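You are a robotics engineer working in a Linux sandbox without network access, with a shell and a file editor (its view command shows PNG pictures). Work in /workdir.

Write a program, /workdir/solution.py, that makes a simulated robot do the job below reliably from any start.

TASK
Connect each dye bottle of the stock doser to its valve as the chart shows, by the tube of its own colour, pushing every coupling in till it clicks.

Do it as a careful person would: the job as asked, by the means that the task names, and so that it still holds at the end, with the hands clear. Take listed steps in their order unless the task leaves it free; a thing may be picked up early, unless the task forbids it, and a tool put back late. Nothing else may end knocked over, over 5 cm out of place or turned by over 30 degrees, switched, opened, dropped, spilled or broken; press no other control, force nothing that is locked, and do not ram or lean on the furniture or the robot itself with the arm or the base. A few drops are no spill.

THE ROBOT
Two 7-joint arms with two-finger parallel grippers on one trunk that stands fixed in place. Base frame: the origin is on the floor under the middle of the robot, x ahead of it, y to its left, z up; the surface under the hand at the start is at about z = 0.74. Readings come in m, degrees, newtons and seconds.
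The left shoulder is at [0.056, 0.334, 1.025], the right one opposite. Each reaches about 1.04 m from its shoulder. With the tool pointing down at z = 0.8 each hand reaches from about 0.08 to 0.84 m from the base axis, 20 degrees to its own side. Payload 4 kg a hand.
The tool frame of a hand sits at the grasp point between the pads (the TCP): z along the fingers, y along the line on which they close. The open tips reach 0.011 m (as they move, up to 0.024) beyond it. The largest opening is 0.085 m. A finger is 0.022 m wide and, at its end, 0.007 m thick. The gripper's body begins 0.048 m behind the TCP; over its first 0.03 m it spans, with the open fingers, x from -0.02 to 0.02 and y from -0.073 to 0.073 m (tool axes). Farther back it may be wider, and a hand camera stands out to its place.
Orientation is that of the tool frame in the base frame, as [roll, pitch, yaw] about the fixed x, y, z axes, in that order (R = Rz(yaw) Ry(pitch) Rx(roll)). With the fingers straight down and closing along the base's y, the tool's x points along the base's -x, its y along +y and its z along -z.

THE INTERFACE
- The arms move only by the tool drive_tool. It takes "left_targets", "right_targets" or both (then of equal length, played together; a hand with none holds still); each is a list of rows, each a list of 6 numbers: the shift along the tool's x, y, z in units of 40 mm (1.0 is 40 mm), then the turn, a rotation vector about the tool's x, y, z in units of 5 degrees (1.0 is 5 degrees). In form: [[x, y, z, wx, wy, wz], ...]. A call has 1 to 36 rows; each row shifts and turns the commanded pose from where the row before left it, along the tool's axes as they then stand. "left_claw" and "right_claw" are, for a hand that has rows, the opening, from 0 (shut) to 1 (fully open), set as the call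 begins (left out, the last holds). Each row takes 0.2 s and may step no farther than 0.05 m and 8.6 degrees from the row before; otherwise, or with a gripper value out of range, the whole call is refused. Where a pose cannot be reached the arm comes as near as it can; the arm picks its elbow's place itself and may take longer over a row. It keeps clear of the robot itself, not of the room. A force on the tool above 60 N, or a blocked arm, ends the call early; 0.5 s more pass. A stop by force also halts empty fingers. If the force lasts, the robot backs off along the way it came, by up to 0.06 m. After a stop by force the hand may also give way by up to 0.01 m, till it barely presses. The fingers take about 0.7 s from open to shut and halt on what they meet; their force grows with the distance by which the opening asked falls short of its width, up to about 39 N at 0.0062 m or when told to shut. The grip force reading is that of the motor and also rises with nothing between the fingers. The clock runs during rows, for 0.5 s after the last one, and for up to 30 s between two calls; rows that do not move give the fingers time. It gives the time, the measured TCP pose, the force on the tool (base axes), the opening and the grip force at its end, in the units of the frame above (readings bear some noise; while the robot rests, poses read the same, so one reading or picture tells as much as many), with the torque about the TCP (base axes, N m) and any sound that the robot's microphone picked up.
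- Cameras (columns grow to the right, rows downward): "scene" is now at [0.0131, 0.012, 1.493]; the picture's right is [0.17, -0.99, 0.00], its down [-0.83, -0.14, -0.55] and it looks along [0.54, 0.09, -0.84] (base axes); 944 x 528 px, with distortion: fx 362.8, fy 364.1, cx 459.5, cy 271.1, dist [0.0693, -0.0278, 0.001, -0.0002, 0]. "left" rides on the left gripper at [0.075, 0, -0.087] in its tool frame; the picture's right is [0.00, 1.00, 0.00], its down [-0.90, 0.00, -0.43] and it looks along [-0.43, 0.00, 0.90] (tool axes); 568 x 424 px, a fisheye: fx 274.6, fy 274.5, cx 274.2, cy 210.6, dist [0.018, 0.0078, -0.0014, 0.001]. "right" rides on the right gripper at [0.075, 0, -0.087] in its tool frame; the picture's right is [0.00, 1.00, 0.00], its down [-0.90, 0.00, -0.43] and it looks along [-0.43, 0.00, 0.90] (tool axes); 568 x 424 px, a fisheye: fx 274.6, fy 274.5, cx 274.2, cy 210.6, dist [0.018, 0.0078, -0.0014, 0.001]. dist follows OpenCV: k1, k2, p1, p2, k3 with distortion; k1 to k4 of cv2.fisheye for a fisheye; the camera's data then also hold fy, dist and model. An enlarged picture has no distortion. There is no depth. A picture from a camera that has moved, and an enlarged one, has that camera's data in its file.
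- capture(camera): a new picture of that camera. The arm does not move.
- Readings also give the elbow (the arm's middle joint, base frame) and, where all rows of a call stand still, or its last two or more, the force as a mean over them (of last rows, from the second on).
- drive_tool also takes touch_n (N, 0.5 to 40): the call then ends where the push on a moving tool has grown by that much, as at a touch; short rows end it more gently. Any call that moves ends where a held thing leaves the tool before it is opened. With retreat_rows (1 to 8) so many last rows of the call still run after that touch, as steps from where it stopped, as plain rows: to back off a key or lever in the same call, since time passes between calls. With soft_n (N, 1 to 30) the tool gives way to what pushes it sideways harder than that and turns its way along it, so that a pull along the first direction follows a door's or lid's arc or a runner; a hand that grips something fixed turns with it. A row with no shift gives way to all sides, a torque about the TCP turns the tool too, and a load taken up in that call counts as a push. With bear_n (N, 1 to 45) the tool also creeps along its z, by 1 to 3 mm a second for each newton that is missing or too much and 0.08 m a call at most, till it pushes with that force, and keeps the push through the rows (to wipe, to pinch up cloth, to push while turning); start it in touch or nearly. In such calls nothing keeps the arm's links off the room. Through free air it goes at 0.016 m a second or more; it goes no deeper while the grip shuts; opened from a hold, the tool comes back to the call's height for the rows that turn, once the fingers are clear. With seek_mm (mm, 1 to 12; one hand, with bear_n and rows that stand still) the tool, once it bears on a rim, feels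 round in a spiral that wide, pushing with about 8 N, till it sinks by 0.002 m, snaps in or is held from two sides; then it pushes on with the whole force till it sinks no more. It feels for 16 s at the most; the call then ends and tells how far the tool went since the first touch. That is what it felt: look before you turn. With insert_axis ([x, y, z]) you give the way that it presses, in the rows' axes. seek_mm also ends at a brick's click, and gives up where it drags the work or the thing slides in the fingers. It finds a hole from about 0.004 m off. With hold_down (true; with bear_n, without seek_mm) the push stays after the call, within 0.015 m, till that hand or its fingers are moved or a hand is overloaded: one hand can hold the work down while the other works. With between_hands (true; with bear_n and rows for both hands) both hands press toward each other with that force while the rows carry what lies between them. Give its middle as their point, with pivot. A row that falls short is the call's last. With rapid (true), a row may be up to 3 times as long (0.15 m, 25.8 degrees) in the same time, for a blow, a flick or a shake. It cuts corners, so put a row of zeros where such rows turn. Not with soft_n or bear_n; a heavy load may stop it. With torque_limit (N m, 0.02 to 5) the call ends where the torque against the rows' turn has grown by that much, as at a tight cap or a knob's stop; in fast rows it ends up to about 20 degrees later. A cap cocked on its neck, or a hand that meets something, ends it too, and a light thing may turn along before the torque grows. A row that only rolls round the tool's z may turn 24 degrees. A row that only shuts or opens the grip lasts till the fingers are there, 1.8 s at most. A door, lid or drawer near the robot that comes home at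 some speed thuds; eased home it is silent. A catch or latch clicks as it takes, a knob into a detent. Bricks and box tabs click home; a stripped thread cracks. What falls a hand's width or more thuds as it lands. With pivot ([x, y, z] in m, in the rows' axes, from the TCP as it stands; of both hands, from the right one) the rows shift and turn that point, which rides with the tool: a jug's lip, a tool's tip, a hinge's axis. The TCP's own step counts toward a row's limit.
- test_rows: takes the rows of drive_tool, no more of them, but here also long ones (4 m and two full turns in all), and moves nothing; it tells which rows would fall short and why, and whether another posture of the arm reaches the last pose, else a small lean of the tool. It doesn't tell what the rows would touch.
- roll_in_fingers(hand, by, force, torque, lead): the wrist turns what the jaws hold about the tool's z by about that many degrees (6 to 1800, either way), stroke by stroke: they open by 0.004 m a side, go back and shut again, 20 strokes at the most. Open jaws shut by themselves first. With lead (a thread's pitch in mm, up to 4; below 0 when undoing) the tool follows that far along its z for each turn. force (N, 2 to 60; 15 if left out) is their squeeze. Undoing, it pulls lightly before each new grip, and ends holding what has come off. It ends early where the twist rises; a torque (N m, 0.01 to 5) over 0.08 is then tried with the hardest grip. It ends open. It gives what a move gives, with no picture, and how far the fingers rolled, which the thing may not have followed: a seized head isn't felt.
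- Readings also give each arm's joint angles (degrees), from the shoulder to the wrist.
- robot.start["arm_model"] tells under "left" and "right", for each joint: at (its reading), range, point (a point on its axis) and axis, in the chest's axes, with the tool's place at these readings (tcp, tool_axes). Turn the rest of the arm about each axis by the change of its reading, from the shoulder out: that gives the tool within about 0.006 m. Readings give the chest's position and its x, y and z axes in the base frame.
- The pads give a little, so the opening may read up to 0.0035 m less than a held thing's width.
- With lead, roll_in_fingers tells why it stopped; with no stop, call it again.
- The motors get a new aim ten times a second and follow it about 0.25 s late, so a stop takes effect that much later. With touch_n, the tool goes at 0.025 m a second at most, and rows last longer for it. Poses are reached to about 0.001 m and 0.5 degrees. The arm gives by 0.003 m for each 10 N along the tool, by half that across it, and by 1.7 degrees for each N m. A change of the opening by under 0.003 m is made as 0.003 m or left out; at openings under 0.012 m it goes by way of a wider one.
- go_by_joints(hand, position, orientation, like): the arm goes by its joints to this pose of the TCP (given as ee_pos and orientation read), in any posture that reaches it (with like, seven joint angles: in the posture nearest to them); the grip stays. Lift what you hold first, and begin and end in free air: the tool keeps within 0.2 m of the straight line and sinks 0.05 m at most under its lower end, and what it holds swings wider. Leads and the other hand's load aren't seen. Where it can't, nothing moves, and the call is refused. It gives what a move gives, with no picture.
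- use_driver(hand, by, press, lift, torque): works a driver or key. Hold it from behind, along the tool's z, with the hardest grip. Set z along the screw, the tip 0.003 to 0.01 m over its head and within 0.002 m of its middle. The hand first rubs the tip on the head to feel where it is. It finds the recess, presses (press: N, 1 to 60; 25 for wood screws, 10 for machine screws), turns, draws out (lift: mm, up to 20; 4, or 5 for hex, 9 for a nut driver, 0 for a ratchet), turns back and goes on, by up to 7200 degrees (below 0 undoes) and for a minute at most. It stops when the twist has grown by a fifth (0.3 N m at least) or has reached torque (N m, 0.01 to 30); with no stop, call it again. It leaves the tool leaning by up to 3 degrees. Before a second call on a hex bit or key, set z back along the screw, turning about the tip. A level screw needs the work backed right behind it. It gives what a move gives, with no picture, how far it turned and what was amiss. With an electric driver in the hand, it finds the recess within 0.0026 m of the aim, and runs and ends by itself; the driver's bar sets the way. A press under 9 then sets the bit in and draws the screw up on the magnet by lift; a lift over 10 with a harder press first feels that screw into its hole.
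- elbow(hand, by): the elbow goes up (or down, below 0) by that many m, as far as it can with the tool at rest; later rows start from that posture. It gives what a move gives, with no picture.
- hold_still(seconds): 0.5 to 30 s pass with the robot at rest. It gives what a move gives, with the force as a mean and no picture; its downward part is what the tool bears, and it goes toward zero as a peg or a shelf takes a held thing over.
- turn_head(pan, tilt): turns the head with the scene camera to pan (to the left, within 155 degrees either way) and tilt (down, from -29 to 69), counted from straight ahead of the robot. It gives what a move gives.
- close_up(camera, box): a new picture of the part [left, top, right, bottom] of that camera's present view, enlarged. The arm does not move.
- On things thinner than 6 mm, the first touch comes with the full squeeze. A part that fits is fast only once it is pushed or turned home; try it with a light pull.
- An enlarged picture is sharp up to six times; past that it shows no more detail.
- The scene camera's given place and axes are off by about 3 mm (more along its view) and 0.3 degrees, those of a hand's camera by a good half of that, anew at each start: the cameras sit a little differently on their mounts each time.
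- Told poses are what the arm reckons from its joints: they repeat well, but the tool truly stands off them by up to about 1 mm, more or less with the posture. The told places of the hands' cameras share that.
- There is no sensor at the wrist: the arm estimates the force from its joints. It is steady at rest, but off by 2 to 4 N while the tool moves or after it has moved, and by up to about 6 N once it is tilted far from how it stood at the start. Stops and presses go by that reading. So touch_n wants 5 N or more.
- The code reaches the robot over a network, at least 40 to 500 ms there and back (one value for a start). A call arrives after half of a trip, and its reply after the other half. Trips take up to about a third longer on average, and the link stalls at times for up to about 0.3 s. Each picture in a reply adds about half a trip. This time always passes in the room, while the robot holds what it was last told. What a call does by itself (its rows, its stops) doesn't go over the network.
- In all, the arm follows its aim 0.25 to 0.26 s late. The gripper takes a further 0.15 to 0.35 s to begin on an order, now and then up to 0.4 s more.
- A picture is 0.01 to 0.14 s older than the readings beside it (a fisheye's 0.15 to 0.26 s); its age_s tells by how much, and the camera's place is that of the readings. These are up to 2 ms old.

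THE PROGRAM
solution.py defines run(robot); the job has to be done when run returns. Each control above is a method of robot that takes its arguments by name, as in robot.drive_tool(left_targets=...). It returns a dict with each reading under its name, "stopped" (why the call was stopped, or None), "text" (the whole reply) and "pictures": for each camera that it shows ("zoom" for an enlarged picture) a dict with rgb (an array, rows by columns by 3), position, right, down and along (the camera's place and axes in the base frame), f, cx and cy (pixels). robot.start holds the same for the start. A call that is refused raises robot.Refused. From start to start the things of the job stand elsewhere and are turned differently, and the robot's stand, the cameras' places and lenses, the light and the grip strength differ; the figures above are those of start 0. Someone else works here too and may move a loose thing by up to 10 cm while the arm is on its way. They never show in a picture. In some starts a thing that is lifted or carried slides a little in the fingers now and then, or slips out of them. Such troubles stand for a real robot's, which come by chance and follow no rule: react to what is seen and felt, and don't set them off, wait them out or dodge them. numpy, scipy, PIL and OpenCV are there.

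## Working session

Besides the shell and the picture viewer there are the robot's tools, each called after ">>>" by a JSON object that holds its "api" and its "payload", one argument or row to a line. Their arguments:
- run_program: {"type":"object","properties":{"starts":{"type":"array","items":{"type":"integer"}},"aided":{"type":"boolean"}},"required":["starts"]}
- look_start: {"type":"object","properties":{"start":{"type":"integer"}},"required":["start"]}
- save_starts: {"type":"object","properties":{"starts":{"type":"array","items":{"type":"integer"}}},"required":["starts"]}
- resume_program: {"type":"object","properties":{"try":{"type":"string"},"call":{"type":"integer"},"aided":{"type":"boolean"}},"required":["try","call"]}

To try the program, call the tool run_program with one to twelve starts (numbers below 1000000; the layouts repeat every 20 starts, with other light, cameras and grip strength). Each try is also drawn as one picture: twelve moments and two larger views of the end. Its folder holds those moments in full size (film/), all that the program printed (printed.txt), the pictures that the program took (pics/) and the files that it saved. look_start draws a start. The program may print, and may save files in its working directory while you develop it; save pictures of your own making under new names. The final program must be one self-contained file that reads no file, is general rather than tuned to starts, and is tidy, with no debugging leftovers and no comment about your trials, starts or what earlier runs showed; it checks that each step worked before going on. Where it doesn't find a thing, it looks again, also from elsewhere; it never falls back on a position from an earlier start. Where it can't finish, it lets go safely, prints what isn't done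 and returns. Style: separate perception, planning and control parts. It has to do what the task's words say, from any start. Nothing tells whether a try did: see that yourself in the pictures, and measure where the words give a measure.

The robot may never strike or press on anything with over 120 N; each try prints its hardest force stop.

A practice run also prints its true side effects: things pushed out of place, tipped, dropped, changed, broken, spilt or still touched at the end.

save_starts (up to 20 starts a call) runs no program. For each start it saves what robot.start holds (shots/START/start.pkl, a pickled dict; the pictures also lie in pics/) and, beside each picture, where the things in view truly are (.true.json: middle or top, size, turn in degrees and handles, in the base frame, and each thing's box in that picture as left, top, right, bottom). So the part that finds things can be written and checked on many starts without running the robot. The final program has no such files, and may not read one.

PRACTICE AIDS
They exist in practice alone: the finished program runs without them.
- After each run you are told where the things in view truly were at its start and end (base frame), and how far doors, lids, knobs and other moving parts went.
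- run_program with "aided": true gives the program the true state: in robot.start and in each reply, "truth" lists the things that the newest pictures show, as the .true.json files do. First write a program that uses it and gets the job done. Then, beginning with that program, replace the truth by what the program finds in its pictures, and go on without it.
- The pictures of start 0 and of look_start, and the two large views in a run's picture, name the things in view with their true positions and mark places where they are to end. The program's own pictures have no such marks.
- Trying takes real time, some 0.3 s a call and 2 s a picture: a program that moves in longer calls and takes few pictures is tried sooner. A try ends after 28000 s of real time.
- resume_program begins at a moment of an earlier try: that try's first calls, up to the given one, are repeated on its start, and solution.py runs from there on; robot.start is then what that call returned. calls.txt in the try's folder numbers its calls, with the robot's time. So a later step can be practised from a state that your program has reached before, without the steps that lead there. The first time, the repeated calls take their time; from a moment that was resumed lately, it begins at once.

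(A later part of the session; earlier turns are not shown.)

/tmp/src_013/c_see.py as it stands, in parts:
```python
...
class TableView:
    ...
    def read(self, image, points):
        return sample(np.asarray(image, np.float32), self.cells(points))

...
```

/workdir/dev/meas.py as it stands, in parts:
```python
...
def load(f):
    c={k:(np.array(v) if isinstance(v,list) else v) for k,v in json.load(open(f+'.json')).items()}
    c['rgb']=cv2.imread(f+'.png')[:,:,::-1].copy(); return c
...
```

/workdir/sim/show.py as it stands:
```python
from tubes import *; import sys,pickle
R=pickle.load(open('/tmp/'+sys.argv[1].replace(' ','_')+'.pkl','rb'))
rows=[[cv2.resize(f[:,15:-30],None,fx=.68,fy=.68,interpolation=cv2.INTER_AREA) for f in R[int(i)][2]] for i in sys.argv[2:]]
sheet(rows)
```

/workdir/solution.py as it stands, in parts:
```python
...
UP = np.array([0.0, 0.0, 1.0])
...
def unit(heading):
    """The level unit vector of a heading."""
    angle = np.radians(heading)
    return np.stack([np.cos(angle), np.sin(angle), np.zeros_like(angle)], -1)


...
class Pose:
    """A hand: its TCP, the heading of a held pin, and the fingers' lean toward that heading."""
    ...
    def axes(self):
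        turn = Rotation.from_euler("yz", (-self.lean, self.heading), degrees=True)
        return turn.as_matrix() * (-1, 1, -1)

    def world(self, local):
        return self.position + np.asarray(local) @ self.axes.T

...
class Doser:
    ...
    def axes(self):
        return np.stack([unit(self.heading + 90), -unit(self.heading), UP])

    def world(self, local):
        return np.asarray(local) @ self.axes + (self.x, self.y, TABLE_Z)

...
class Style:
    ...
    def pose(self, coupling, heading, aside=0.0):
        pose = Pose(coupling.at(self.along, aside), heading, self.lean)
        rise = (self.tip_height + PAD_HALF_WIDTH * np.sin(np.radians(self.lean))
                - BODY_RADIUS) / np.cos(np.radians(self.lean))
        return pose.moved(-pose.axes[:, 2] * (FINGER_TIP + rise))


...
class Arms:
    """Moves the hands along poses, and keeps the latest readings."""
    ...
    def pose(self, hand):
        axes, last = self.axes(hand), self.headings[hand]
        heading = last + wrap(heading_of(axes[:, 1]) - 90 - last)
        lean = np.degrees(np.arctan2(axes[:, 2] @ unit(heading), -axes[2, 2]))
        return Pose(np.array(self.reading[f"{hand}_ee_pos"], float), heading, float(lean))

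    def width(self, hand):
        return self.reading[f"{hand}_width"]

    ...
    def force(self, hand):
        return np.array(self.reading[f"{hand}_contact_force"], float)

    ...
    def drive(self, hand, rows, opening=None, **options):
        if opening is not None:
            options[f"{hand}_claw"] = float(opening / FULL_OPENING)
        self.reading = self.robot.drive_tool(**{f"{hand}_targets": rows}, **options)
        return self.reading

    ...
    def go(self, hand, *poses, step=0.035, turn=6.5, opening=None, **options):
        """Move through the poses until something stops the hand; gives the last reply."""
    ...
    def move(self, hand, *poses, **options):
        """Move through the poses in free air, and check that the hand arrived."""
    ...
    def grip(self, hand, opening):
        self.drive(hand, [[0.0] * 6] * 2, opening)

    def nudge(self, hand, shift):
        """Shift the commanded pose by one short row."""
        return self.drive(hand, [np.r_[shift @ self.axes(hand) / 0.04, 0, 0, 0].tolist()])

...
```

View /workdir/view/t.png

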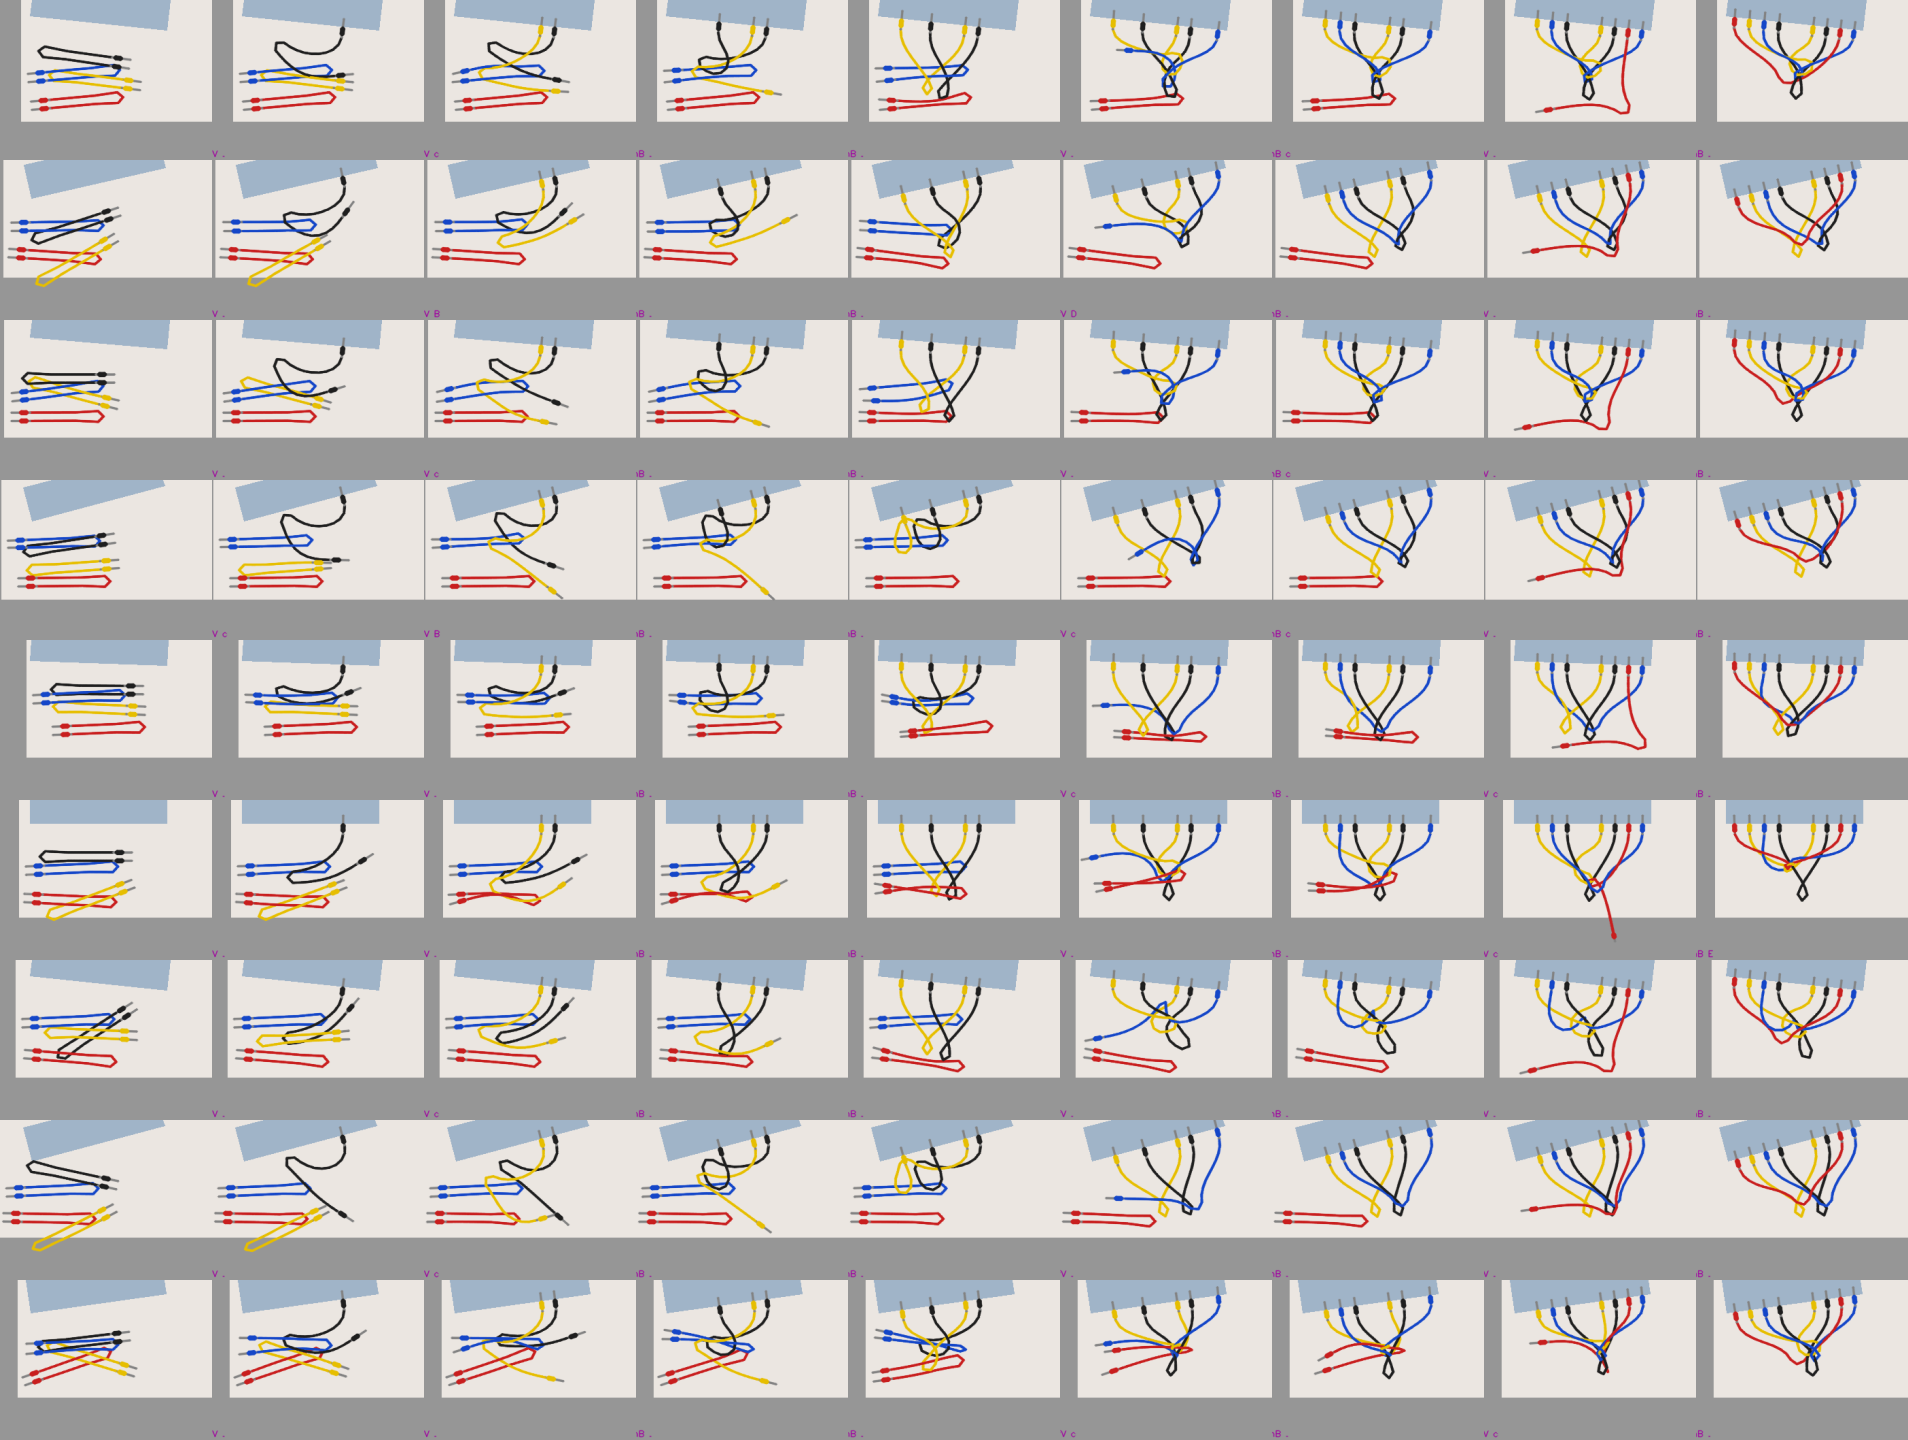

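```bash
cd /workdir && ls runs/014_start0/pics | head -30 | tr '\n' ' '; head -30 runs/014_start0/calls.txt | cut -c1-100 | tail -14; grep -n "look_down\|measure_doser" runs/014_start0/notes.txt | cut -c1-330 | head -5; grep -h "check_hold" runs/014_start0/notes.txt | cut -c1-200 | sed -n 5,14p
```

```text
000_left.json 000_left.png 000_right.json 000_right.png 000_scene.json 000_scene.png 005_scene.json 005_scene.png 006_zoom.json 006_zoom.png 008_zoom.json 008_zoom.png 012_zoom.json 012_zoom.png 015_zoom.json 015_zoom.png 021_right.json 021_right.png 023_right.json 023_right.png 026_right.json 026_right.png 028_right.json 028_right.png 034_zoom.json 034_zoom.png 037_zoom.json 037_zoom.png 057_zoom.json 057_zoom.png 17 31.5 s capture
18 33.0 s drive_tool
19 33.2 s capture
20 34.5 s drive_tool
21 34.7 s capture
22 35.8 s drive_tool
23 36.0 s capture
24 37.9 s drive_tool
25 38.8 s drive_tool
26 40.8 s drive_tool
27 42.5 s drive_tool
28 42.7 s close_up
29 53.4 s drive_tool
30 53.5 s close_up
3:#5-11 measure_doser[] -> None D(0.6033,0.0040,-5.75)[[-0.0065 -0.0043  0.    ] [ 0.     -0.0008  0.    ] [0.     0.0006 0.    ]][]
6:#22-23 look_down[right black(0.482,-0.067,-90,s1.18)] -> [black(0.486,-0.068,-90,s1.36) [G(0.0,a2.5,o25,c1.65) G(0.001,a2.5,o25,c0.44) G(0.033,a0.0,o19,c0.00)]] err(along 1.3 aside 0.8 z 0.748)
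16:#56-57 look_down[right black(0.455,-0.004,-90,s1.15)] -> [black(0.460,-0.006,-92,s1.40) [G(0.0,a-0.5,o31,c0.08) G(0.001,a0.0,o30,c0.00) G(0.033,a2.5,o14,c0.61)]] err(along 0.3 aside 0.3 z 0.749)
26:#91-92 look_down[right yellow(0.413,-0.105,-103,s1.35)] -> [yellow(0.418,-0.107,-103,s1.50) [G(0.0,a0.0,o30,c0.00) G(0.001,a0.0,o30,c0.00) G(0.033,a0.0,o19,c0.00)]] err(along 0.4 aside 1.6 z 0.749)
37:#116-117 look_down[right yellow(0.360,-0.064,-97,s1.37)] -> [yellow(0.365,-0.067,-97,s1.49) [G(0.0,a0.3,o30,c3.86) G(0.001,a0.0,o30,c0.00) G(0.033,a0.0,o19,c0.00)]] err(along 0.1 aside 0.9 z 0.749)
#96-97 check_hold[right H(-0.6,18.5,12.0) yellow] -> [pic [-0.0002 2 0.6752]] P(0.4196,-0.1023,0.7665,-102.6,12.0) w0.0168 g38.4 F[0.3, 2.5, 0.1] t137.8
#99-100 check_hold[right H(-0.6,18.5,12.0) yellow] -> [pic [0.0022 -8 0.7198]] P(0.5419,0.1691,0.7906,-5.5,12.0) w0.0168 g38.9 F[2.0, 2.8, -1.9] t155.9
#143-144 check_hold[right H(-0.2,18.7,11.6) yellow] -> [pic [-0.0014 10 0.5958]] P(0.4518,-0.1038,0.7668,-88.3,11.6) w0.0168 g38.6 F[-0.3, 1.8, 0.3] t232.2
#146-147 check_hold[right H(-0.2,18.7,11.6) yellow] -> [pic [-0.0016 8 0.5987]] P(0.5409,0.1694,0.7884,-5.8,21.4) w0.0168 g39.2 F[-0.9, 1.3, 0.9] t250.1
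#199-200 check_hold[right H(-0.8,18.4,11.9) yellow] -> [pic [-0.0012 -10 0.0113]] P(0.3894,-0.0362,0.7663,-88.9,11.9) w0.0168 g38.9 F[1.3, 3.1, -1.4] t317.8
#201-202 check_hold[right H(-0.8,18.4,11.9) yellow] -> [pic [0.0008 -3 0.6997]] P(0.5231,-0.0542,0.7875,-6.1,1.7) w0.0168 g38.6 F[0.6, 1.1, -0.7] t328.7
#223-224 check_hold[left H(-0.3,18.9,11.6) blue] -> [pic [0.0008 -1 0.4732]] P(0.3443,0.0954,0.7670,209.1,11.6) w0.0168 g39.1 F[-0.1, 0.1, 1.5] t367.7
#226-227 check_hold[left H(-0.3,18.9,11.6) blue] -> [pic [0 -2 0.4992]] P(0.5366,0.1161,0.7909,-6.0,11.4) w0.0168 g38.2 F[1.2, -0.8, -0.5] t382.4
#258-259 check_hold[right H(-0.3,18.4,12.0) blue] -> [pic [-0.0014 3 0.3477]] P(0.3235,0.1706,0.7664,-158.9,12.0) w0.0168 g38.7 F[2.1, 1.8, 1.4] t421.7
#261-262 check_hold[right H(-0.3,18.4,12.0) blue] -> [pic [0.0002 2 0.5227]] P(0.5065,-0.1966,0.7910,-5.9,11.9) w0.0168 g38.4 F[1.2, 3.1, 0.6] t444.3
```

```bash
cd /workdir && python dev/slips.py '014_*' | cut -c1-200 | tail -30; grep -h "push_home" runs/014_start{2,9}/notes.txt | cut -c1-240
```

```text
== 014_start0
right yellow coupling #96:-11,-0,20,t89 #98:-13,0,18,t97 #99:-13,0,19,t97 #102:-13,0,18,t102 #103:-13,0,18,t102 #103:-13,0,18,t102
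right yellow coupling #143:-8,-0,21,t81 #145:-8,0,21,t91 #146:-8,0,21,t91 #148:-9,0,21,t91 #149:-9,-0,21,t91 #150:-8,0,21,t91 #164:-8,1,21,t92
right yellow coupling #199:-13,0,21,t90 #201:-12,1,20,t83 #204:-13,0,20,t93 #205:-13,-0,19,t93 #205:-13,-0,19,t93
left blue coupling #223:-13,-0,21,t91 #225:-11,0,21,t91 #226:-13,-1,21,t91 #228:-12,-1,21,t91 #229:-12,-1,20,t91 #230:-12,-1,21,t91 #240:-12,-2,21,t91
== 014_start2
right yellow coupling #173:-9,0,22,t90 #175:-9,1,21,t90 #177:-10,0,22,t90 #178:-10,0,21,t90 #179:-10,1,21,t90 #180:-9,1,21,t90 #200:-3,-0,18,t90
left blue coupling #256:-12,-0,22,t81 #258:-14,0,22,t91 #260:-13,-0,22,t90 #261:-14,-0,22,t91 #262:-13,0,22,t91 #263:-13,-0,21,t91 #274:-13,-0,22,t90
== 014_start3
right yellow coupling #194:-12,0,21,t86 #196:-12,-0,21,t91 #197:-13,0,20,t91 #199:-13,1,21,t92 #200:-13,-0,21,t91 #201:-13,0,21,t91 #213:-13,-0,21,t92
== 014_start5
== 014_start6
right black coupling #83:-9,1,19,t90 #85:-11,1,19,t91 #87:-11,1,19,t91 #88:-11,1,19,t91 #89:-11,1,19,t91 #90:-10,0,20,t91 #100:-11,1,19,t91
right yellow coupling #133:-9,1,20,t87 #135:-11,1,21,t87 #137:-11,1,20,t88 #138:-11,1,20,t87 #139:-11,1,21,t87 #140:-11,1,21,t88 #150:-11,1,20,t90
== 014_start9
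right yellow coupling #96:-9,0,21,t83 #98:-9,-1,20,t90 #99:-9,0,20,t90 #101:-9,-0,21,t90 #102:-9,-0,20,t90 #103:-9,-0,20,t90 #115:-10,-0,20,t91
left red coupling #285:-4,0,17,t72 #287:-4,-1,16,t90 #288:-4,-0,16,t93 #291:-4,1,16,t74 #292:-4,1,16,t72 #293:-4,0,17,t72 #293:-4,0,17,t72
left red coupling #312:-8,1,20,t80 #314:-8,-0,20,t87 #316:-8,-0,21,t87 #317:-9,-0,20,t87 #318:-8,-0,21,t87 #319:-8,-0,21,t87 #329:-8,0,19,t90
right red coupling #346:-9,0,21,t81 #348:-10,0,22,t87 #349:-10,-0,22,t91 #351:-10,-1,22,t91 #352:-11,-0,21,t91 #353:-10,-1,22,t91 #367:-10,-1,20,t91
#32-45 push_home[right P(0.5265,-0.1653,0.7914,13.9,11.7) [-0.4 -0.7 -1.4]] -> True P(0.5578,-0.1578,0.7904,13.5,11.1) w0.0168 g35.9 F[-4.5, -2.0, -0.4] t75.3
#67-79 push_home[right P(0.5630,-0.3280,0.7913,13.9,11.9) [-2. -1.  0.]] -> True P(0.5933,-0.3214,0.7903,13.8,11.2) w0.0168 g35.9 F[-6.6, -3.0, -0.2] t118.1
#146-156 push_home[right P(0.5040,-0.0634,0.7915,13.9,11.9) [-1.1 -1.  -0.4]] -> True P(0.5345,-0.0562,0.7913,13.6,11.6) w0.0168 g36.0 F[-3.0, -4.1, -1.6] t229.7
#178-199 push_home[right P(0.5525,-0.2812,0.7917,13.9,11.6) [-0.9 -1.2 -2.2]] -> False P(0.5965,-0.2734,0.7888,14.2,8.9) w0.0168 g36.0 F[-17.5, -11.1, 2.1] t281.4
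#227-238 push_home[right P(0.5996,-0.4210,0.7906,13.9,12.4) [-0.4  0.8 -0.5]] -> True P(0.6313,-0.4130,0.7908,14.1,12.1) w0.0168 g35.8 F[-3.2, 0.1, -1.1] t351.3
#261-274 push_home[left P(0.5079,-0.1184,0.7878,13.9,21.8) [-0.2 -1.2  0.6]] -> True P(0.5445,-0.1098,0.7885,13.8,21.6) w0.0168 g36.1 F[-6.0, -1.6, 0.1] t398.5
#322-333 push_home[right P(0.4947,-0.0151,0.7908,13.9,11.7) [ 0.6 -1.2 -1.1]] -> True P(0.5260,-0.0073,0.7907,14.0,11.5) w0.0168 g36.0 F[-0.3, -1.6, -2.2] t489.3
#359-371 push_home[right P(0.5877,-0.3745,0.7909,13.9,12.0) [-0.1  0.8 -1.6]] -> True P(0.6203,-0.3665,0.7906,14.4,11.4) w0.0168 g35.7 F[-2.8, -0.3, -0.5] t552.9
#33-44 push_home[right P(0.5304,-0.0641,0.7915,7.4,11.7) [-1.9  0.2  0.1]] -> True P(0.5631,-0.0598,0.7912,7.7,11.6) w0.0168 g38.4 F[-4.4, 2.2, 0.6] t73.1
#66-77 push_home[right P(0.5530,-0.2298,0.7904,7.4,11.7) [-3.   0.3  1.1]] -> True P(0.5857,-0.2254,0.7901,7.4,11.4) w0.0168 g39.3 F[-5.0, 2.4, -0.6] t125.3
#102-115 push_home[right P(0.5131,0.0385,0.7881,7.4,19.3) [-1.1  0.6  0.4]] -> True P(0.5495,0.0432,0.7889,7.6,19.0) w0.0168 g38.7 F[-4.6, -1.4, 1.7] t189.7
#138-149 push_home[right P(0.5461,-0.1819,0.7913,7.4,11.9) [-1.4  0.7 -1.9]] -> True P(0.5797,-0.1777,0.7908,7.6,11.7) w0.0168 g38.7 F[-2.9, 0.9, -0.4] t243.7
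#215-225 push_home[left P(0.5300,-0.0119,0.7916,7.4,12.1) [-0.4  0.3  0.8]] -> True P(0.5588,-0.0081,0.7914,7.4,12.0) w0.0168 g38.3 F[-3.5, -0.5, -0.1] t381.6
#250-266 push_home[right P(0.5665,-0.3248,0.7917,7.4,11.9) [-2.5  0.6  0.8]] -> False P(0.6063,-0.3213,0.7915,8.5,11.7) w0.0168 g38.3 F[-5.5, -1.2, 2.7] t455.9
#318-329 push_home[left P(0.5139,0.0893,0.7882,7.4,19.0) [-0.6  0.4 -1.5]] -> True P(0.5471,0.0941,0.7889,7.3,17.9) w0.0168 g38.4 F[-3.7, -0.2, -2.6] t577.0
#352-367 push_home[right P(0.5655,-0.2775,0.7876,7.4,21.8) [-2.7  1.2  1. ]] -> True P(0.6032,-0.2725,0.7881,7.8,21.0) w0.0168 g39.4 F[-6.0, -2.5, 3.5] t639.2
```

```bash
cd /workdir && python - <<'E'
import pickle,numpy as np
def show(r,a,b,h,head):
    st,L=pickle.load(open(f'/workdir/runs/{r}/log.pkl','rb'))
    u=np.array([np.cos(np.radians(head)),np.sin(np.radians(head)),0]); v=np.array([-u[1],u[0],0]); p0=None; out=[]
    for n,kw,q in L[a-1:b]:
        if n!='drive_tool': continue
        p=np.array(q[h+'_ee_pos']); F=np.array(q[h+'_contact_force'])
        if p0 is None: p0=p
        out.append(f'{(p-p0)@u*1e3:.0f}:{-F@u:.0f},{F@v:.0f},{F[2]:.0f}'+('*' if 'snap' in q['text'] else ''))
    print(r,' '.join(out))
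show('014_start2',178,199,'right',13.9)
show('014_start2',227,238,'right',13.9)
show('014_start2',261,274,'left',13.9)
show('014_start2',359,371,'right',13.9)
show('014_start9',250,266,'right',7.4)
show('014_start9',318,329,'left',7.4)
show('014_start9',352,367,'right',7.4)
show('014_start9',33,44,'right',7.4)
show('014_start9',66,77,'right',7.4)
E
grep -h "check_hold\|TROUBLE" runs/014_start2/notes.txt | sed -n 8,14p | cut -c1-220;  grep -h "check_hold" runs/014_start9/notes.txt | sed -n 11,12p | cut -c1-220; python dev/slips.py 014_start9 -v | grep "blue coup" | cut -c1-250
```

```text
014_start2 0:0,-1,-2 3:2,-1,-1 4:6,-1,0 9:3,-3,0 11:5,-2,1 12:8,-2,2 13:12,-1,4 13:17,-1,5 14:21,-1,6 14:25,-1,8 16:28,-1,8 19:27,-2,7 26:20,-3,4 26:25,-3,4 26:32,-3,6 26:36,-1,7 26:37,1,9 28:36,1,9 30:35,0,7 30:38,2,10 38:32,-2,6 37:20,-7,2
014_start2 0:2,1,0 2:2,1,0 4:5,2,2 6:8,2,2 10:4,1,0 11:7,2,1 12:11,2,3 13:15,2,3 19:10,1,2 22:10,1,2 24:12,2,2* 24:3,1,-1
014_start2 0:1,0,1 2:2,-1,1 6:0,-1,1 9:2,1,2 10:6,1,2 11:8,2,1 16:4,1,1 17:7,1,2 18:9,2,4 19:14,4,5 19:17,5,6 26:10,3,2 29:12,3,1* 29:6,-0,0
014_start2 0:1,0,-2 4:1,-0,-3 6:1,-0,-2 8:4,-0,-1 9:8,1,-0 14:4,0,-2 15:8,1,1 16:13,1,2 17:17,2,3 23:10,1,2 26:10,1,2 26:15,1,3* 26:3,0,-0
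014_start9 0:1,3,0 2:2,2,1 4:4,2,0 6:7,2,1 10:7,2,-1 13:6,2,1 13:12,1,3 14:16,2,6 15:19,1,6 18:20,2,5 20:23,2,7 20:28,2,8 23:29,1,9 25:28,0,8 29:27,-1,7 32:28,0,7 32:6,-0,3
014_start9 0:1,0,-2 0:7,2,0 0:12,4,2 0:17,4,4 0:22,6,5 1:25,6,6 9:17,4,1 9:22,5,3 13:20,3,2 21:11,0,-0 23:12,2,-1* 23:4,0,-3
014_start9 0:1,1,0 3:2,1,2 5:2,2,0 8:1,-0,1 9:8,0,3 10:11,-2,6 11:14,-0,6 15:15,-2,5 17:19,-2,7 17:24,-2,8 17:28,-2,10 19:31,-2,12 24:26,-4,10 27:25,-3,8 30:24,-2,8* 30:6,-2,4
014_start9 0:2,1,0 3:1,3,1 6:1,2,1 7:6,2,1 9:9,3,2 13:4,2,1 15:9,1,1 16:15,-0,3 16:18,-0,4 23:11,1,2 25:10,2,3* 25:4,3,1
014_start9 0:4,2,-2 4:3,1,-0 6:4,1,-1 7:8,1,0 9:8,1,-0 13:5,2,-1 14:11,1,1 14:17,1,4 15:22,0,6 16:23,0,5 25:11,2,1* 25:5,3,-1
#143-144 check_hold[right H(0.4,18.8,11.9) yellow] -> [pic [-0.0008 -2 0.7593]] P(0.4706,-0.0708,0.7912,13.7,12.0) w0.0168 g35.8 F[-0.1, -0.2, 0.0] t218.1
#173-174 check_hold[right H(-0.0,19.1,11.6) yellow] -> [pic [0.0002 0 0.7189]] P(0.3792,-0.3464,0.7672,-70.6,11.6) w0.0168 g36.3 F[-1.0, -0.7, -0.4] t249.6
#175-176 check_hold[right H(-0.0,19.1,11.6) yellow] -> [pic [0.0002 -2 0.6475]] P(0.5240,-0.2878,0.7911,13.6,11.6) w0.0168 g35.6 F[-0.6, -0.2, 0.8] t261.0
#173-201 plug_in[right yellow -0.0655 H(-0.0,19.1,11.6)] TROUBLE the yellow coupling did not click P(0.5948,-0.2736,0.7896,13.9,12.3) w0.0271 g0.0 F[-0.2, -1.3, -0.4] t284.9
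#220-221 check_hold[right H(0.1,18.0,12.4) blue] -> [pic [0 0 0.4269]] P(0.4463,0.0341,0.7661,-258.5,12.4) w0.0168 g36.1 F[0.9, -0.5, 1.6] t312.3
#224-225 check_hold[right H(0.1,18.0,12.4) blue] -> [pic [-0.0018 -1 0.5371]] P(0.5593,-0.4280,0.7911,14.1,12.4) w0.0168 g36.0 F[-0.4, -0.1, 1.1] t337.9
#256-257 check_hold[left H(0.1,19.0,11.8) blue] -> [pic [0.0002 10 0.2815]] P(0.3801,-0.0566,0.7671,94.6,11.8) w0.0168 g35.9 F[-0.1, 0.0, 1.6] t374.1
#243-244 check_hold[right H(-0.6,19.2,11.9) blue] -> [pic [-0.0018 2 0.3579]] P(0.3703,0.0524,0.7672,-229.1,11.9) w0.0168 g39.0 F[0.7, 0.2, 0.2] t410.4
#247-248 check_hold[right H(-0.6,19.2,11.9) blue] -> [pic [-0.0006 0 0.3818]] P(0.5380,-0.3286,0.7917,7.3,11.9) w0.0173 g38.9 F[-0.4, 1.0, 2.6] t434.5
left blue coupling #166:23,0,20,t91 #168:24,0,20,t91 #169:24,1,20,t91 #169:24,1,20,t91
right blue coupling #188:-10,-0,18,t100 #190:-10,-0,18,t99 #191:-10,-1,19,t99 #191:-10,-1,19,t99
left blue coupling #210:-9,-0,20,t90 #212:-8,-0,21,t90 #214:-8,-0,21,t90 #215:-9,-1,20,t90 #216:-8,0,21,t90 #217:-9,0,21,t90 #225:-8,-0,21,t90
right blue coupling #243:-12,-1,22,t90 #245:-12,0,21,t90 #246:-12,0,22,t90 #247:-12,-0,22,t90 #249:-12,-0,22,t90 #250:-12,0,22,t90 #267:-12,-0,22,t90
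```

```bash
cd /workdir && python - <<'E'
import pickle,numpy as np
from scipy.spatial.transform import Rotation as R
def show(r,a,b,h,head):
    st,L=pickle.load(open(f'/workdir/runs/{r}/log.pkl','rb'))
    u=np.array([np.cos(np.radians(head)),np.sin(np.radians(head)),0]); v=np.array([-u[1],u[0],0]); p0=None; out=[]
    for n,kw,q in L[a-1:b]:
        if n!='drive_tool': continue
        A=R.from_euler('xyz',q[h+'_orientation'],degrees=True)
        p=np.array(q[h+'_ee_pos'])+A.apply([0,0,.019]); F=np.array(q[h+'_contact_force'])
        if p0 is None: p0=p; A0=A
        w=(A*A0.inv()).as_rotvec(degrees=True)
        out.append(f'{(p-p0)@u*1e3:.0f}:F{-F@u:.0f} y{(p-p0)@v*1e3:.1f} z{(p-p0)[2]*1e3:.1f} dip{w@v:.1f} yaw{w[2]:.1f} M{np.array(q[h+"_moment"])@v:.2f}'+('*' if 'snap' in q['text'] else ''))
    print(r,' | '.join(out[::2]))
show('014_start2',178,199,'right',13.9)
show('014_start2',227,238,'right',13.9)
show('014_start9',250,266,'right',7.4)
show('014_start9',352,367,'right',7.4)
show('014_start9',66,77,'right',7.4)
E
cat /tmp/s2.txt
```

```text
014_start2 0:F0 y0.0 z0.0 dip0.0 yaw0.0 M0.09 | 4:F6 y-0.2 z0.3 dip0.2 yaw-0.0 M0.07 | 11:F5 y-0.2 z0.1 dip0.4 yaw-0.3 M0.10 | 12:F12 y-0.2 z0.4 dip0.8 yaw-0.3 M0.25 | 13:F21 y-0.2 z-0.2 dip1.4 yaw-0.4 M0.36 | 15:F28 y-0.2 z-0.9 dip2.3 yaw-0.4 M0.61 | 25:F20 y0.0 z-2.4 dip2.0 yaw-0.6 M0.53 | 25:F32 y0.1 z-2.3 dip2.5 yaw-0.7 M0.51 | 25:F37 y-0.1 z-2.1 dip3.4 yaw-0.6 M0.66 | 28:F35 y-1.2 z-2.1 dip4.4 yaw-0.4 M0.92 | 36:F32 y-3.0 z-2.6 dip4.0 yaw0.2 M1.01
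014_start2 0:F2 y0.0 z0.0 dip0.0 yaw0.0 M0.01 | 4:F5 y0.1 z-0.0 dip0.1 yaw0.0 M0.32 | 10:F4 y0.1 z-0.0 dip0.2 yaw-0.0 M0.29 | 12:F11 y0.0 z0.2 dip0.5 yaw0.1 M0.14 | 19:F10 y-0.0 z0.1 dip0.5 yaw-0.0 M0.36 | 24:F12 y-0.2 z0.1 dip0.6 yaw0.2 M0.10*
014_start9 0:F1 y0.0 z0.0 dip0.0 yaw0.0 M-0.01 | 4:F4 y0.2 z0.2 dip0.1 yaw-0.0 M-0.19 | 10:F7 y0.4 z0.2 dip0.2 yaw-0.2 M-0.15 | 13:F12 y0.2 z0.2 dip0.3 yaw-0.0 M-0.10 | 15:F19 y0.1 z0.3 dip0.7 yaw-0.0 M0.22 | 20:F23 y-0.3 z0.2 dip0.9 yaw0.4 M-0.14 | 22:F29 y-1.0 z-0.2 dip1.1 yaw1.0 M0.06 | 29:F27 y-1.8 z-0.2 dip1.1 yaw1.0 M0.18 | 32:F6 y-2.1 z-0.3 dip0.2 yaw0.9 M0.05
014_start9 0:F1 y0.0 z0.0 dip0.0 yaw0.0 M-0.11 | 5:F2 y0.1 z0.6 dip0.0 yaw0.1 M-0.19 | 9:F8 y0.2 z0.7 dip0.1 yaw-0.0 M-0.29 | 11:F14 y0.2 z0.9 dip0.5 yaw0.1 M-0.17 | 16:F19 y-0.0 z0.8 dip0.9 yaw0.2 M-0.22 | 17:F28 y-0.1 z1.0 dip1.2 yaw0.2 M-0.10 | 23:F26 y-0.3 z0.5 dip1.6 yaw0.3 M0.12 | 30:F24 y-0.2 z0.5 dip1.4 yaw0.1 M0.10*
014_start9 0:F4 y0.0 z0.0 dip0.0 yaw0.0 M-0.26 | 6:F4 y0.4 z-0.1 dip0.0 yaw0.0 M-0.29 | 8:F8 y0.3 z0.1 dip0.4 yaw-0.0 M-0.42 | 13:F11 y0.2 z-0.1 dip0.3 yaw0.1 M0.03 | 15:F22 y0.4 z0.2 dip0.6 yaw-0.3 M-0.16 | 25:F11 y0.3 z-0.5 dip0.6 yaw-0.2 M0.06*
```

```bash
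cd /workdir && sed -n 175,180p runs/014_start2/calls.txt && cat src/*.py > solution.py && cat >> solution.py <<'E'

class Reach:
    def __init__(s,*a): pass
def run(robot):
    arms=Arms(robot); h='right'; arms.drive(h,[[0.0]*6]); P0=arms.pose(h); u=unit(P0.heading); rest=arms.force(h); off=np.array([0,0,.019])
    def depth(): return (arms.pose(h).world(off)-P0.world(off))@u
    def push(comp,limit,to):
        out=[]; cur=0
        for _ in range(24):
            F=(rest-arms.force(h))@u
            want=comp*max(F,0); w=want-cur; cur=want
            A=arms.axes(h)
            r=arms.drive(h,[np.r_[0.003*u@A/0.04,0,w/5,0].tolist()],pivot=off.tolist())
            F=(rest-arms.force(h))@u; P=arms.pose(h)
            out.append(f'{depth()*1e3:.0f}:{F:.0f}({P.lean-P0.lean:.1f})'+'*'*('snap' in r['text']))
            if F>limit or depth()>to or 'snap' in r['text']: break
        print(comp,' '.join(out)); return cur
    for comp in (0,0.06,0.12,0):
        push(comp,29,0.021)
        arms.go(h,P0,step=0.004); arms.go(h,P0)
    push(0,13,0.02)
    arms.nudge(h,-0.004*u); arms.grip(h,0.027)
    P=arms.pose(h); c=P.world(off); print('depth',depth())
    arms.move(h,Pose(c-0.028*u+0.019*UP,P.heading,0.0),step=0.01); arms.grip(h,0.0125); print(arms.width(h)); rest=arms.force(h); P0=arms.pose(h)
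    push(0,33,0.04)
E
```

```text
175 261.0 s drive_tool
176 261.1 s close_up
177 262.4 s drive_tool
178 265.0 s drive_tool
179 265.8 s drive_tool
180 266.5 s drive_tool
```

>>> {"api": "resume_program", "payload": {
  "try": "014_start2",
  "call": 178,
  "aided": true
}}

```text
start 2: the program ran to its end; ended at 349 s after 97 calls; force stops 0; side effects: sd yellow tube b is still touched; sd unit is still touched; picture: runs/015_start2/film.png
truly, at the start (base frame, m): red dosing tube middle [0.324, -0.084, 0.745]; red coupling middle [0.325, 0.072, 0.748], turned -72.0 degrees; red coupling middle [0.346, 0.073, 0.748], turned 146.0 degrees; yellow dosing tube middle [0.299, -0.106, 0.744]; yellow coupling middle [0.402, -0.227, 0.748], turned 42.0 degrees; yellow coupling middle [0.353, -0.258, 0.748], turned 44.0 degrees; blue dosing tube middle [0.421, -0.089, 0.744]; blue coupling middle [0.407, 0.073, 0.748], turned -84.0 degrees; blue coupling middle [0.445, 0.065, 0.748], turned 172.0 degrees; black dosing tube middle [0.42, -0.102, 0.746]; black coupling middle [0.497, -0.239, 0.748], turned -170.0 degrees; black coupling middle [0.453, -0.26, 0.748], turned -176.0 degrees; stock doser middle [0.643, -0.193, 0.812], turned -77.0 degrees
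truly, at the end (base frame, m): red dosing tube middle [0.332, -0.086, 0.745]; red coupling middle [0.323, 0.07, 0.749], turned 176.0 degrees; red coupling middle [0.349, 0.072, 0.749], turned 178.0 degrees; yellow dosing tube middle [0.428, -0.199, 0.758]; yellow coupling middle [0.548, -0.055, 0.773], turned -11.0 degrees; yellow coupling middle [0.591, -0.274, 0.773], turned -83.0 degrees; blue dosing tube middle [0.45, -0.115, 0.746]; blue coupling middle [0.409, 0.035, 0.749], turned -174.0 degrees; blue coupling middle [0.441, 0.046, 0.749], turned -171.0 degrees; black dosing tube middle [0.446, -0.233, 0.755]; black coupling middle [0.573, -0.156, 0.773], turned -73.0 degrees; black coupling middle [0.613, -0.318, 0.773], turned -73.0 degrees; stock doser middle [0.648, -0.193, 0.812], turned -76.0 degrees; tube chart middle [0.925, -0.156, 0.873], turned -82.0 degrees
0 3:3(-0.1) 4:6(-0.2) 8:2(-0.3) 11:3(-0.3) 11:7(-0.4) 12:12(-0.6) 13:15(-0.8) 13:20(-1.2) 14:25(-1.8) 15:26(-2.2) 18:27(-2.2) 25:19(-1.8)
0.06 -10:1(-1.6) -6:2(-1.5) -3:2(-1.5) -2:5(-1.7) -2:10(-2.0) -1:13(-2.7) 4:9(-2.6) 5:13(-2.8) 7:15(-3.3) 7:20(-3.6) 7:24(-4.5) 8:28(-5.0) 12:27(-5.7) 14:26(-5.7) 20:23(-5.0) 21:27(-5.1) 21:31(-5.6)
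0.12 12:-21(1.6) 12:-14(1.2) 12:-9(0.8) 12:-3(0.4) 12:2(0.1) 12:7(-0.8) 13:11(-1.7) 13:16(-2.6) 14:21(-3.9) 14:24(-4.4) 18:23(-5.0) 19:26(-5.2) 21:28(-5.6) 21:34(-6.0)
0 15:-21(1.8) 14:-15(1.4) 15:-9(0.9) 14:-5(0.6) 15:1(0.2) 14:6(-0.3) 14:9(-0.6) 15:15(-1.1) 15:20(-1.6) 17:21(-1.7) 19:24(-1.9) 20:27(-2.1) 20:31(-2.5)
0 13:-22(1.9) 13:-16(1.5) 13:-10(1.1) 13:-4(0.7) 13:2(0.3) 13:6(-0.0) 13:11(-0.5) 13:16(-1.0)
depth 0.013208424657024698
0.0168
0 0:4(-0.2) 0:10(-0.6) 0:15(-1.1) 2:15(-1.3) 6:16(-1.3) 9:13(-1.3) 10:17(-1.4) 12:19(-1.6) 14:19(-1.7) 18:19(-1.7) 21:20(-1.8) 23:19(-1.7) 29:17(-1.5) 29:21(-1.3) 30:28(-1.2) 33:23(-0.3) 36:30(-0.0) 40:31(0.1) 42:31(0.3)
```

```bash
cd /workdir && ls runs/015_start2/film | tr '\n' ' '; python - <<'E'
import pickle,numpy as np,glob,re
# peak push by colour and socket, over all logged runs
from collections import defaultdict
D=defaultdict(list)
for d in sorted(glob.glob('/workdir/runs/01[234]_*')):
    st,L=pickle.load(open(d+'/log.pkl','rb')); N=open(d+'/notes.txt').read().split('\n')
    for i,l in enumerate(N):
        m=re.match(r'#(\d+)-(\d+) push_home\[(\w+) P\(.*?,.*?,.*?,(.*?),',l)
        if not m: continue
        k=next((re.search(r'plug_in\[\w+ (\w+) (\S+)',x) for x in N[i:] if 'plug_in[' in x),None)
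        if not k: continue
        u=np.array([np.cos(np.radians(float(m[4]))),np.sin(np.radians(float(m[4]))),0])
        F=[-np.array(q[m[3]+'_contact_force'])@u for n,kw,q in L[int(m[1]):int(m[2])] if n=='drive_tool']
        D[k[1],k[2]].append(f"{d.split('start')[1]}{m[3][0]}:{max(F):.0f}"+('' if '-> True' in l else '!'))
for k in sorted(D): print(k,' '.join(D[k]))
E
cat /tmp/s2.txt
```

```text
00_0s.png 01_33s.png 02_49s.png 03_72s.png 04_91s.png 05_117s.png 06_148s.png 07_176s.png 08_218s.png 09_261s.png 10_306s.png 11_349s.png ('black', '-0.1135') 1r:21 3r:15 5r:21 8r:16 0r:16 2r:22 3r:17 5r:18 6r:19 9r:23
('black', '0.054') 1r:20 5r:19 8r:16 0r:21 2r:21 6r:18 9r:18
('blue', '-0.2095') 8r:18 0r:21 2r:15 3r:22 5l:16 6r:19 9r:29!
('blue', '0.106') 0l:36! 5l:27 8l:20 0l:21 2l:17 3l:18 5l:18 6l:25 9l:20
('red', '-0.1615') 0l:19 1l:21 3r:15 8r:18 2r:17 3r:15 6r:17 9r:31
('red', '0.21') 0l:16 1l:16 3l:15 5l:19 8l:17 2r:20 3l:15 6l:18 9l:25
('yellow', '-0.0655') 3r:16 5r:16 0r:22 2r:38! 3r:17! 3r:19 5r:20 6r:18 9r:19
('yellow', '0.158') 1r:27! 3r:19 5r:17 0r:25 2r:16 3l:15 5l:20 6r:17 9r:24
yfV kfV knB ynB bfV bnB rfV rnB | ..c..c.. .cc.D...! .B..D... .c..c... .B..c... ....c.c. ....c..c ....c... .c...... .c..c... .BD...cE ..c..... ........ .D..cc.. c.B..... .cB.DD.. ..cc.... .c.c.B.. ........ | {'c': 25, 'B': 6, 'D': 6, 'E': 1} 333s
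kfV yfV ynB knB bfV bnB rfV rnB | .c...c.. .B..D.c.! .B...... .c...c.. cB..cc.. ....c.c. .......c .c...... .c...... ........ c..Dc..E .c..c... .c....c. D...cc.. .B...... cB..DD.. ........ .cc..... .....c.. | {'c': 25, 'B': 5, 'D': 5, 'E': 1} 354s
kfV knB yfV ynB bfV bnB rfV rnB | .c...... ..B.D.cc! ..c..... ..c..... c.c.cc.. ......c. ..c..... ..c...c. ..c..... ........ cD...ccc .cc..... ......c. D...c... ..c..... ccc.DD.. ...B.... ...c.c.. ........ | {'c': 28, 'B': 2, 'D': 5, 'E': 0} 419s
```

View /workdir/runs/015_start2/film.png

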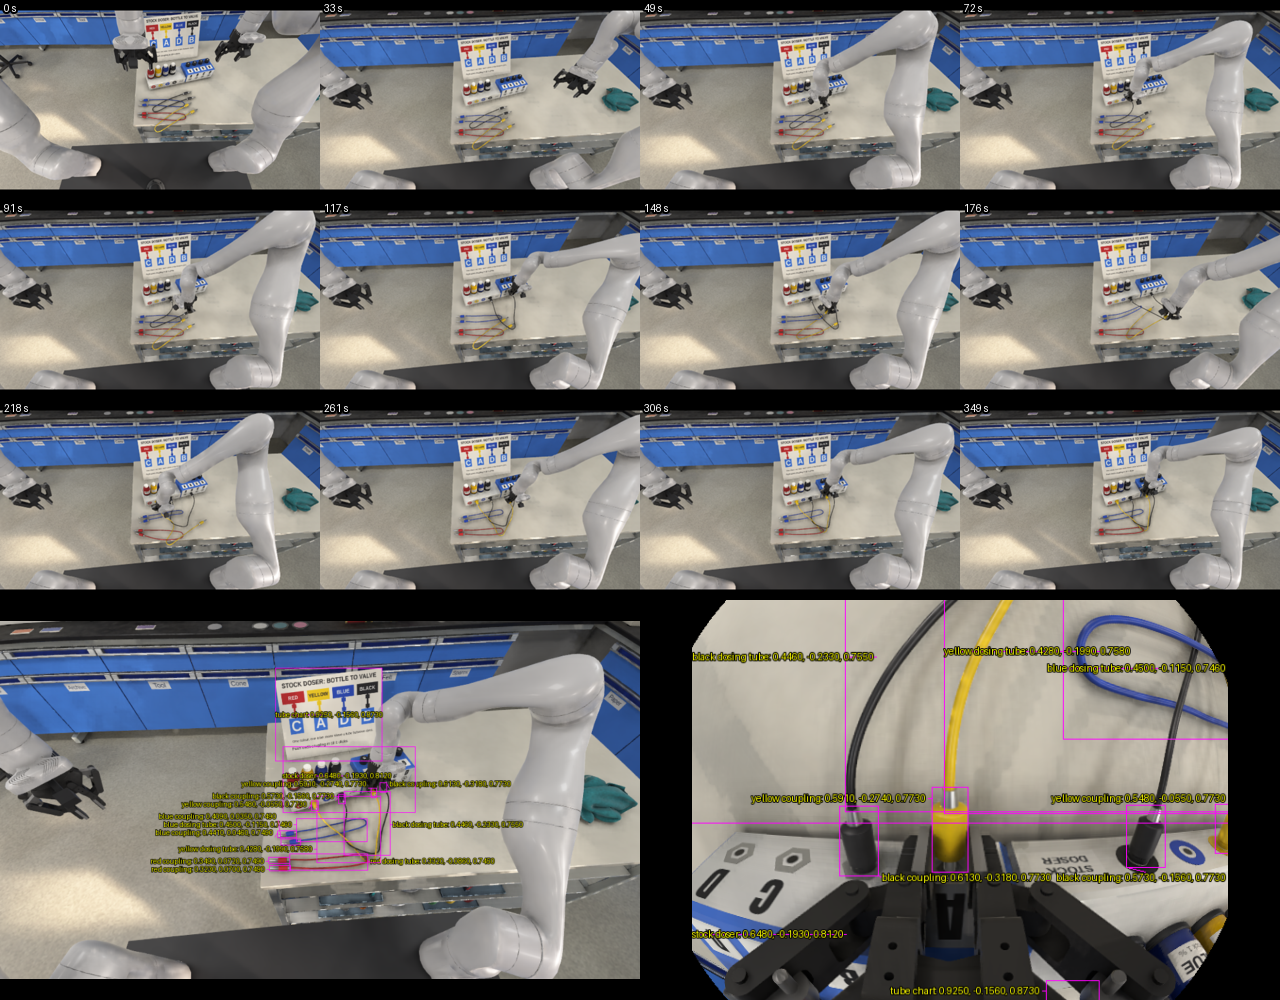

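```bash
cd /workdir && cat src/*.py > solution.py && cat >> solution.py <<'E'

class Reach:
    def __init__(s,*a): pass
GZ,GY,GL=0.2,0.2,0.05
def run(robot):
    arms=Arms(robot); h='right'; P0=arms.pose(h); u=unit(P0.heading); v=unit(P0.heading+90); rest=arms.force(h); off=np.array([0,0,.019])
    out=[]; cur=0
    for _ in range(24):
        F=arms.force(h)-rest; want=GL*max(-F@u,0); w=want-cur; cur=want; A=arms.axes(h)
        sh=0.002*u+GZ*1e-3*F[2]*UP+GY*1e-3*(F@v)*v
        r=arms.drive(h,[np.r_[sh@A/0.04,0,-w/5,0].tolist()],pivot=off.tolist())
        F=arms.force(h)-rest; P=arms.pose(h); d=(P.world(off)-P0.world(off))*1e3
        out.append(f'{d@u:.0f}:{-F@u:.0f},{F@v:.0f},{F[2]:.0f}(z{d[2]:.1f} {P.lean-P0.lean:.1f})'+'*'*('snap' in r['text']))
        if -F@u>30 or 'snap' in r['text']: break
    print(' '.join(out))
E
```

```text
(no output)
```

>>> {"api": "resume_program", "payload": {
  "try": "014_start2",
  "call": 178,
  "aided": true
}}

```text
start 2: the program ran to its end; ended at 277 s after 15 calls; force stops 0; side effects: sd yellow tube b is still touched; picture: runs/016_start2/film.png
truly, at the start (base frame, m): red dosing tube middle [0.324, -0.084, 0.745]; red coupling middle [0.325, 0.072, 0.748], turned -72.0 degrees; red coupling middle [0.346, 0.073, 0.748], turned 146.0 degrees; yellow dosing tube middle [0.299, -0.106, 0.744]; yellow coupling middle [0.402, -0.227, 0.748], turned 42.0 degrees; yellow coupling middle [0.353, -0.258, 0.748], turned 44.0 degrees; blue dosing tube middle [0.421, -0.089, 0.744]; blue coupling middle [0.407, 0.073, 0.748], turned -84.0 degrees; blue coupling middle [0.445, 0.065, 0.748], turned 172.0 degrees; black dosing tube middle [0.42, -0.102, 0.746]; black coupling middle [0.497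, -0.239, 0.748], turned -170.0 degrees; black coupling middle [0.453, -0.26, 0.748], turned -176.0 degrees; stock doser middle [0.643, -0.193, 0.812], turned -77.0 degrees
truly, at the end (base frame, m): red dosing tube middle [0.331, -0.086, 0.745]; red coupling middle [0.323, 0.072, 0.749], turned 176.0 degrees; red coupling middle [0.349, 0.072, 0.749], turned 178.0 degrees; yellow dosing tube middle [0.428, -0.193, 0.757]; yellow coupling middle [0.546, -0.053, 0.773], turned 36.0 degrees; yellow coupling middle [0.596, -0.271, 0.773], turned -84.0 degrees; blue dosing tube middle [0.449, -0.113, 0.745]; blue coupling middle [0.408, 0.039, 0.749], turned -174.0 degrees; blue coupling middle [0.44, 0.046, 0.749], turned -173.0 degrees; black dosing tube middle [0.444, -0.224, 0.754]; black coupling middle [0.569, -0.154, 0.773], turned -75.0 degrees; black coupling middle [0.606, -0.317, 0.773], turned -76.0 degrees; stock doser middle [0.643, -0.193, 0.812], turned -77.0 degrees; tube chart middle [0.925, -0.156, 0.873], turned -82.0 degrees
2:-0,-0,0(z0.1 0.0) 4:3,-0,1(z0.2 -0.2) 4:5,-0,2(z0.1 -0.2) 5:7,-1,3(z-0.0 -0.3) 9:3,-0,0(z0.2 -0.3) 10:3,0,1(z0.1 -0.3) 10:7,1,2(z0.2 -0.5) 11:8,0,1(z0.7 -0.7) 12:12,1,2(z0.6 -0.9) 12:14,1,3(z0.5 -0.9) 13:14,0,1(z0.3 -0.6) 13:18,-0,3(z0.5 -0.7) 20:9,1,-1(z0.3 -0.5) 21:11,1,0(z0.4 -1.0) 23:12,-0,-0(z0.5 -1.1)*
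```

```bash
cd /workdir/sim && cat /tmp/s2.txt | tail -3; python show.py "kfV knB yfV ynB bfV bnB rfV rnB" 0 3 4 6 8 10 11 13 15
```

```text
kfV yfV ynB knB bfV bnB rfV rnB | .c...c.. .B..D.c.! .B...... .c...c.. cB..cc.. ....c.c. .......c .c...... .c...... ........ c..Dc..E .c..c... .c....c. D...cc.. .B...... cB..DD.. ........ .cc..... .....c.. | {'c': 25, 'B': 5, 'D': 5, 'E': 1} 354s
kfV knB yfV ynB bfV bnB rfV rnB | .c...... ..B.D.cc! ..c..... ..c..... c.c.cc.. ......c. ..c..... ..c...c. ..c..... ........ cD...ccc .cc..... ......c. D...c... ..c..... ccc.DD.. ...B.... ...c.c.. ........ | {'c': 28, 'B': 2, 'D': 5, 'E': 0} 419s
kfV yfV bfB rfB knB ynB bnV rnV | .c...... .BD...DB! .BD....c .c.....E cBc..... ..c....E ...c..cD .c...... .c...... ......c. c..cD.c. .c.....E .c...... D.c..... .B.....E cBD...B. ....cB.. .c...... .......E | {'c': 20, 'B': 8, 'D': 7, 'E': 5} 382s
```

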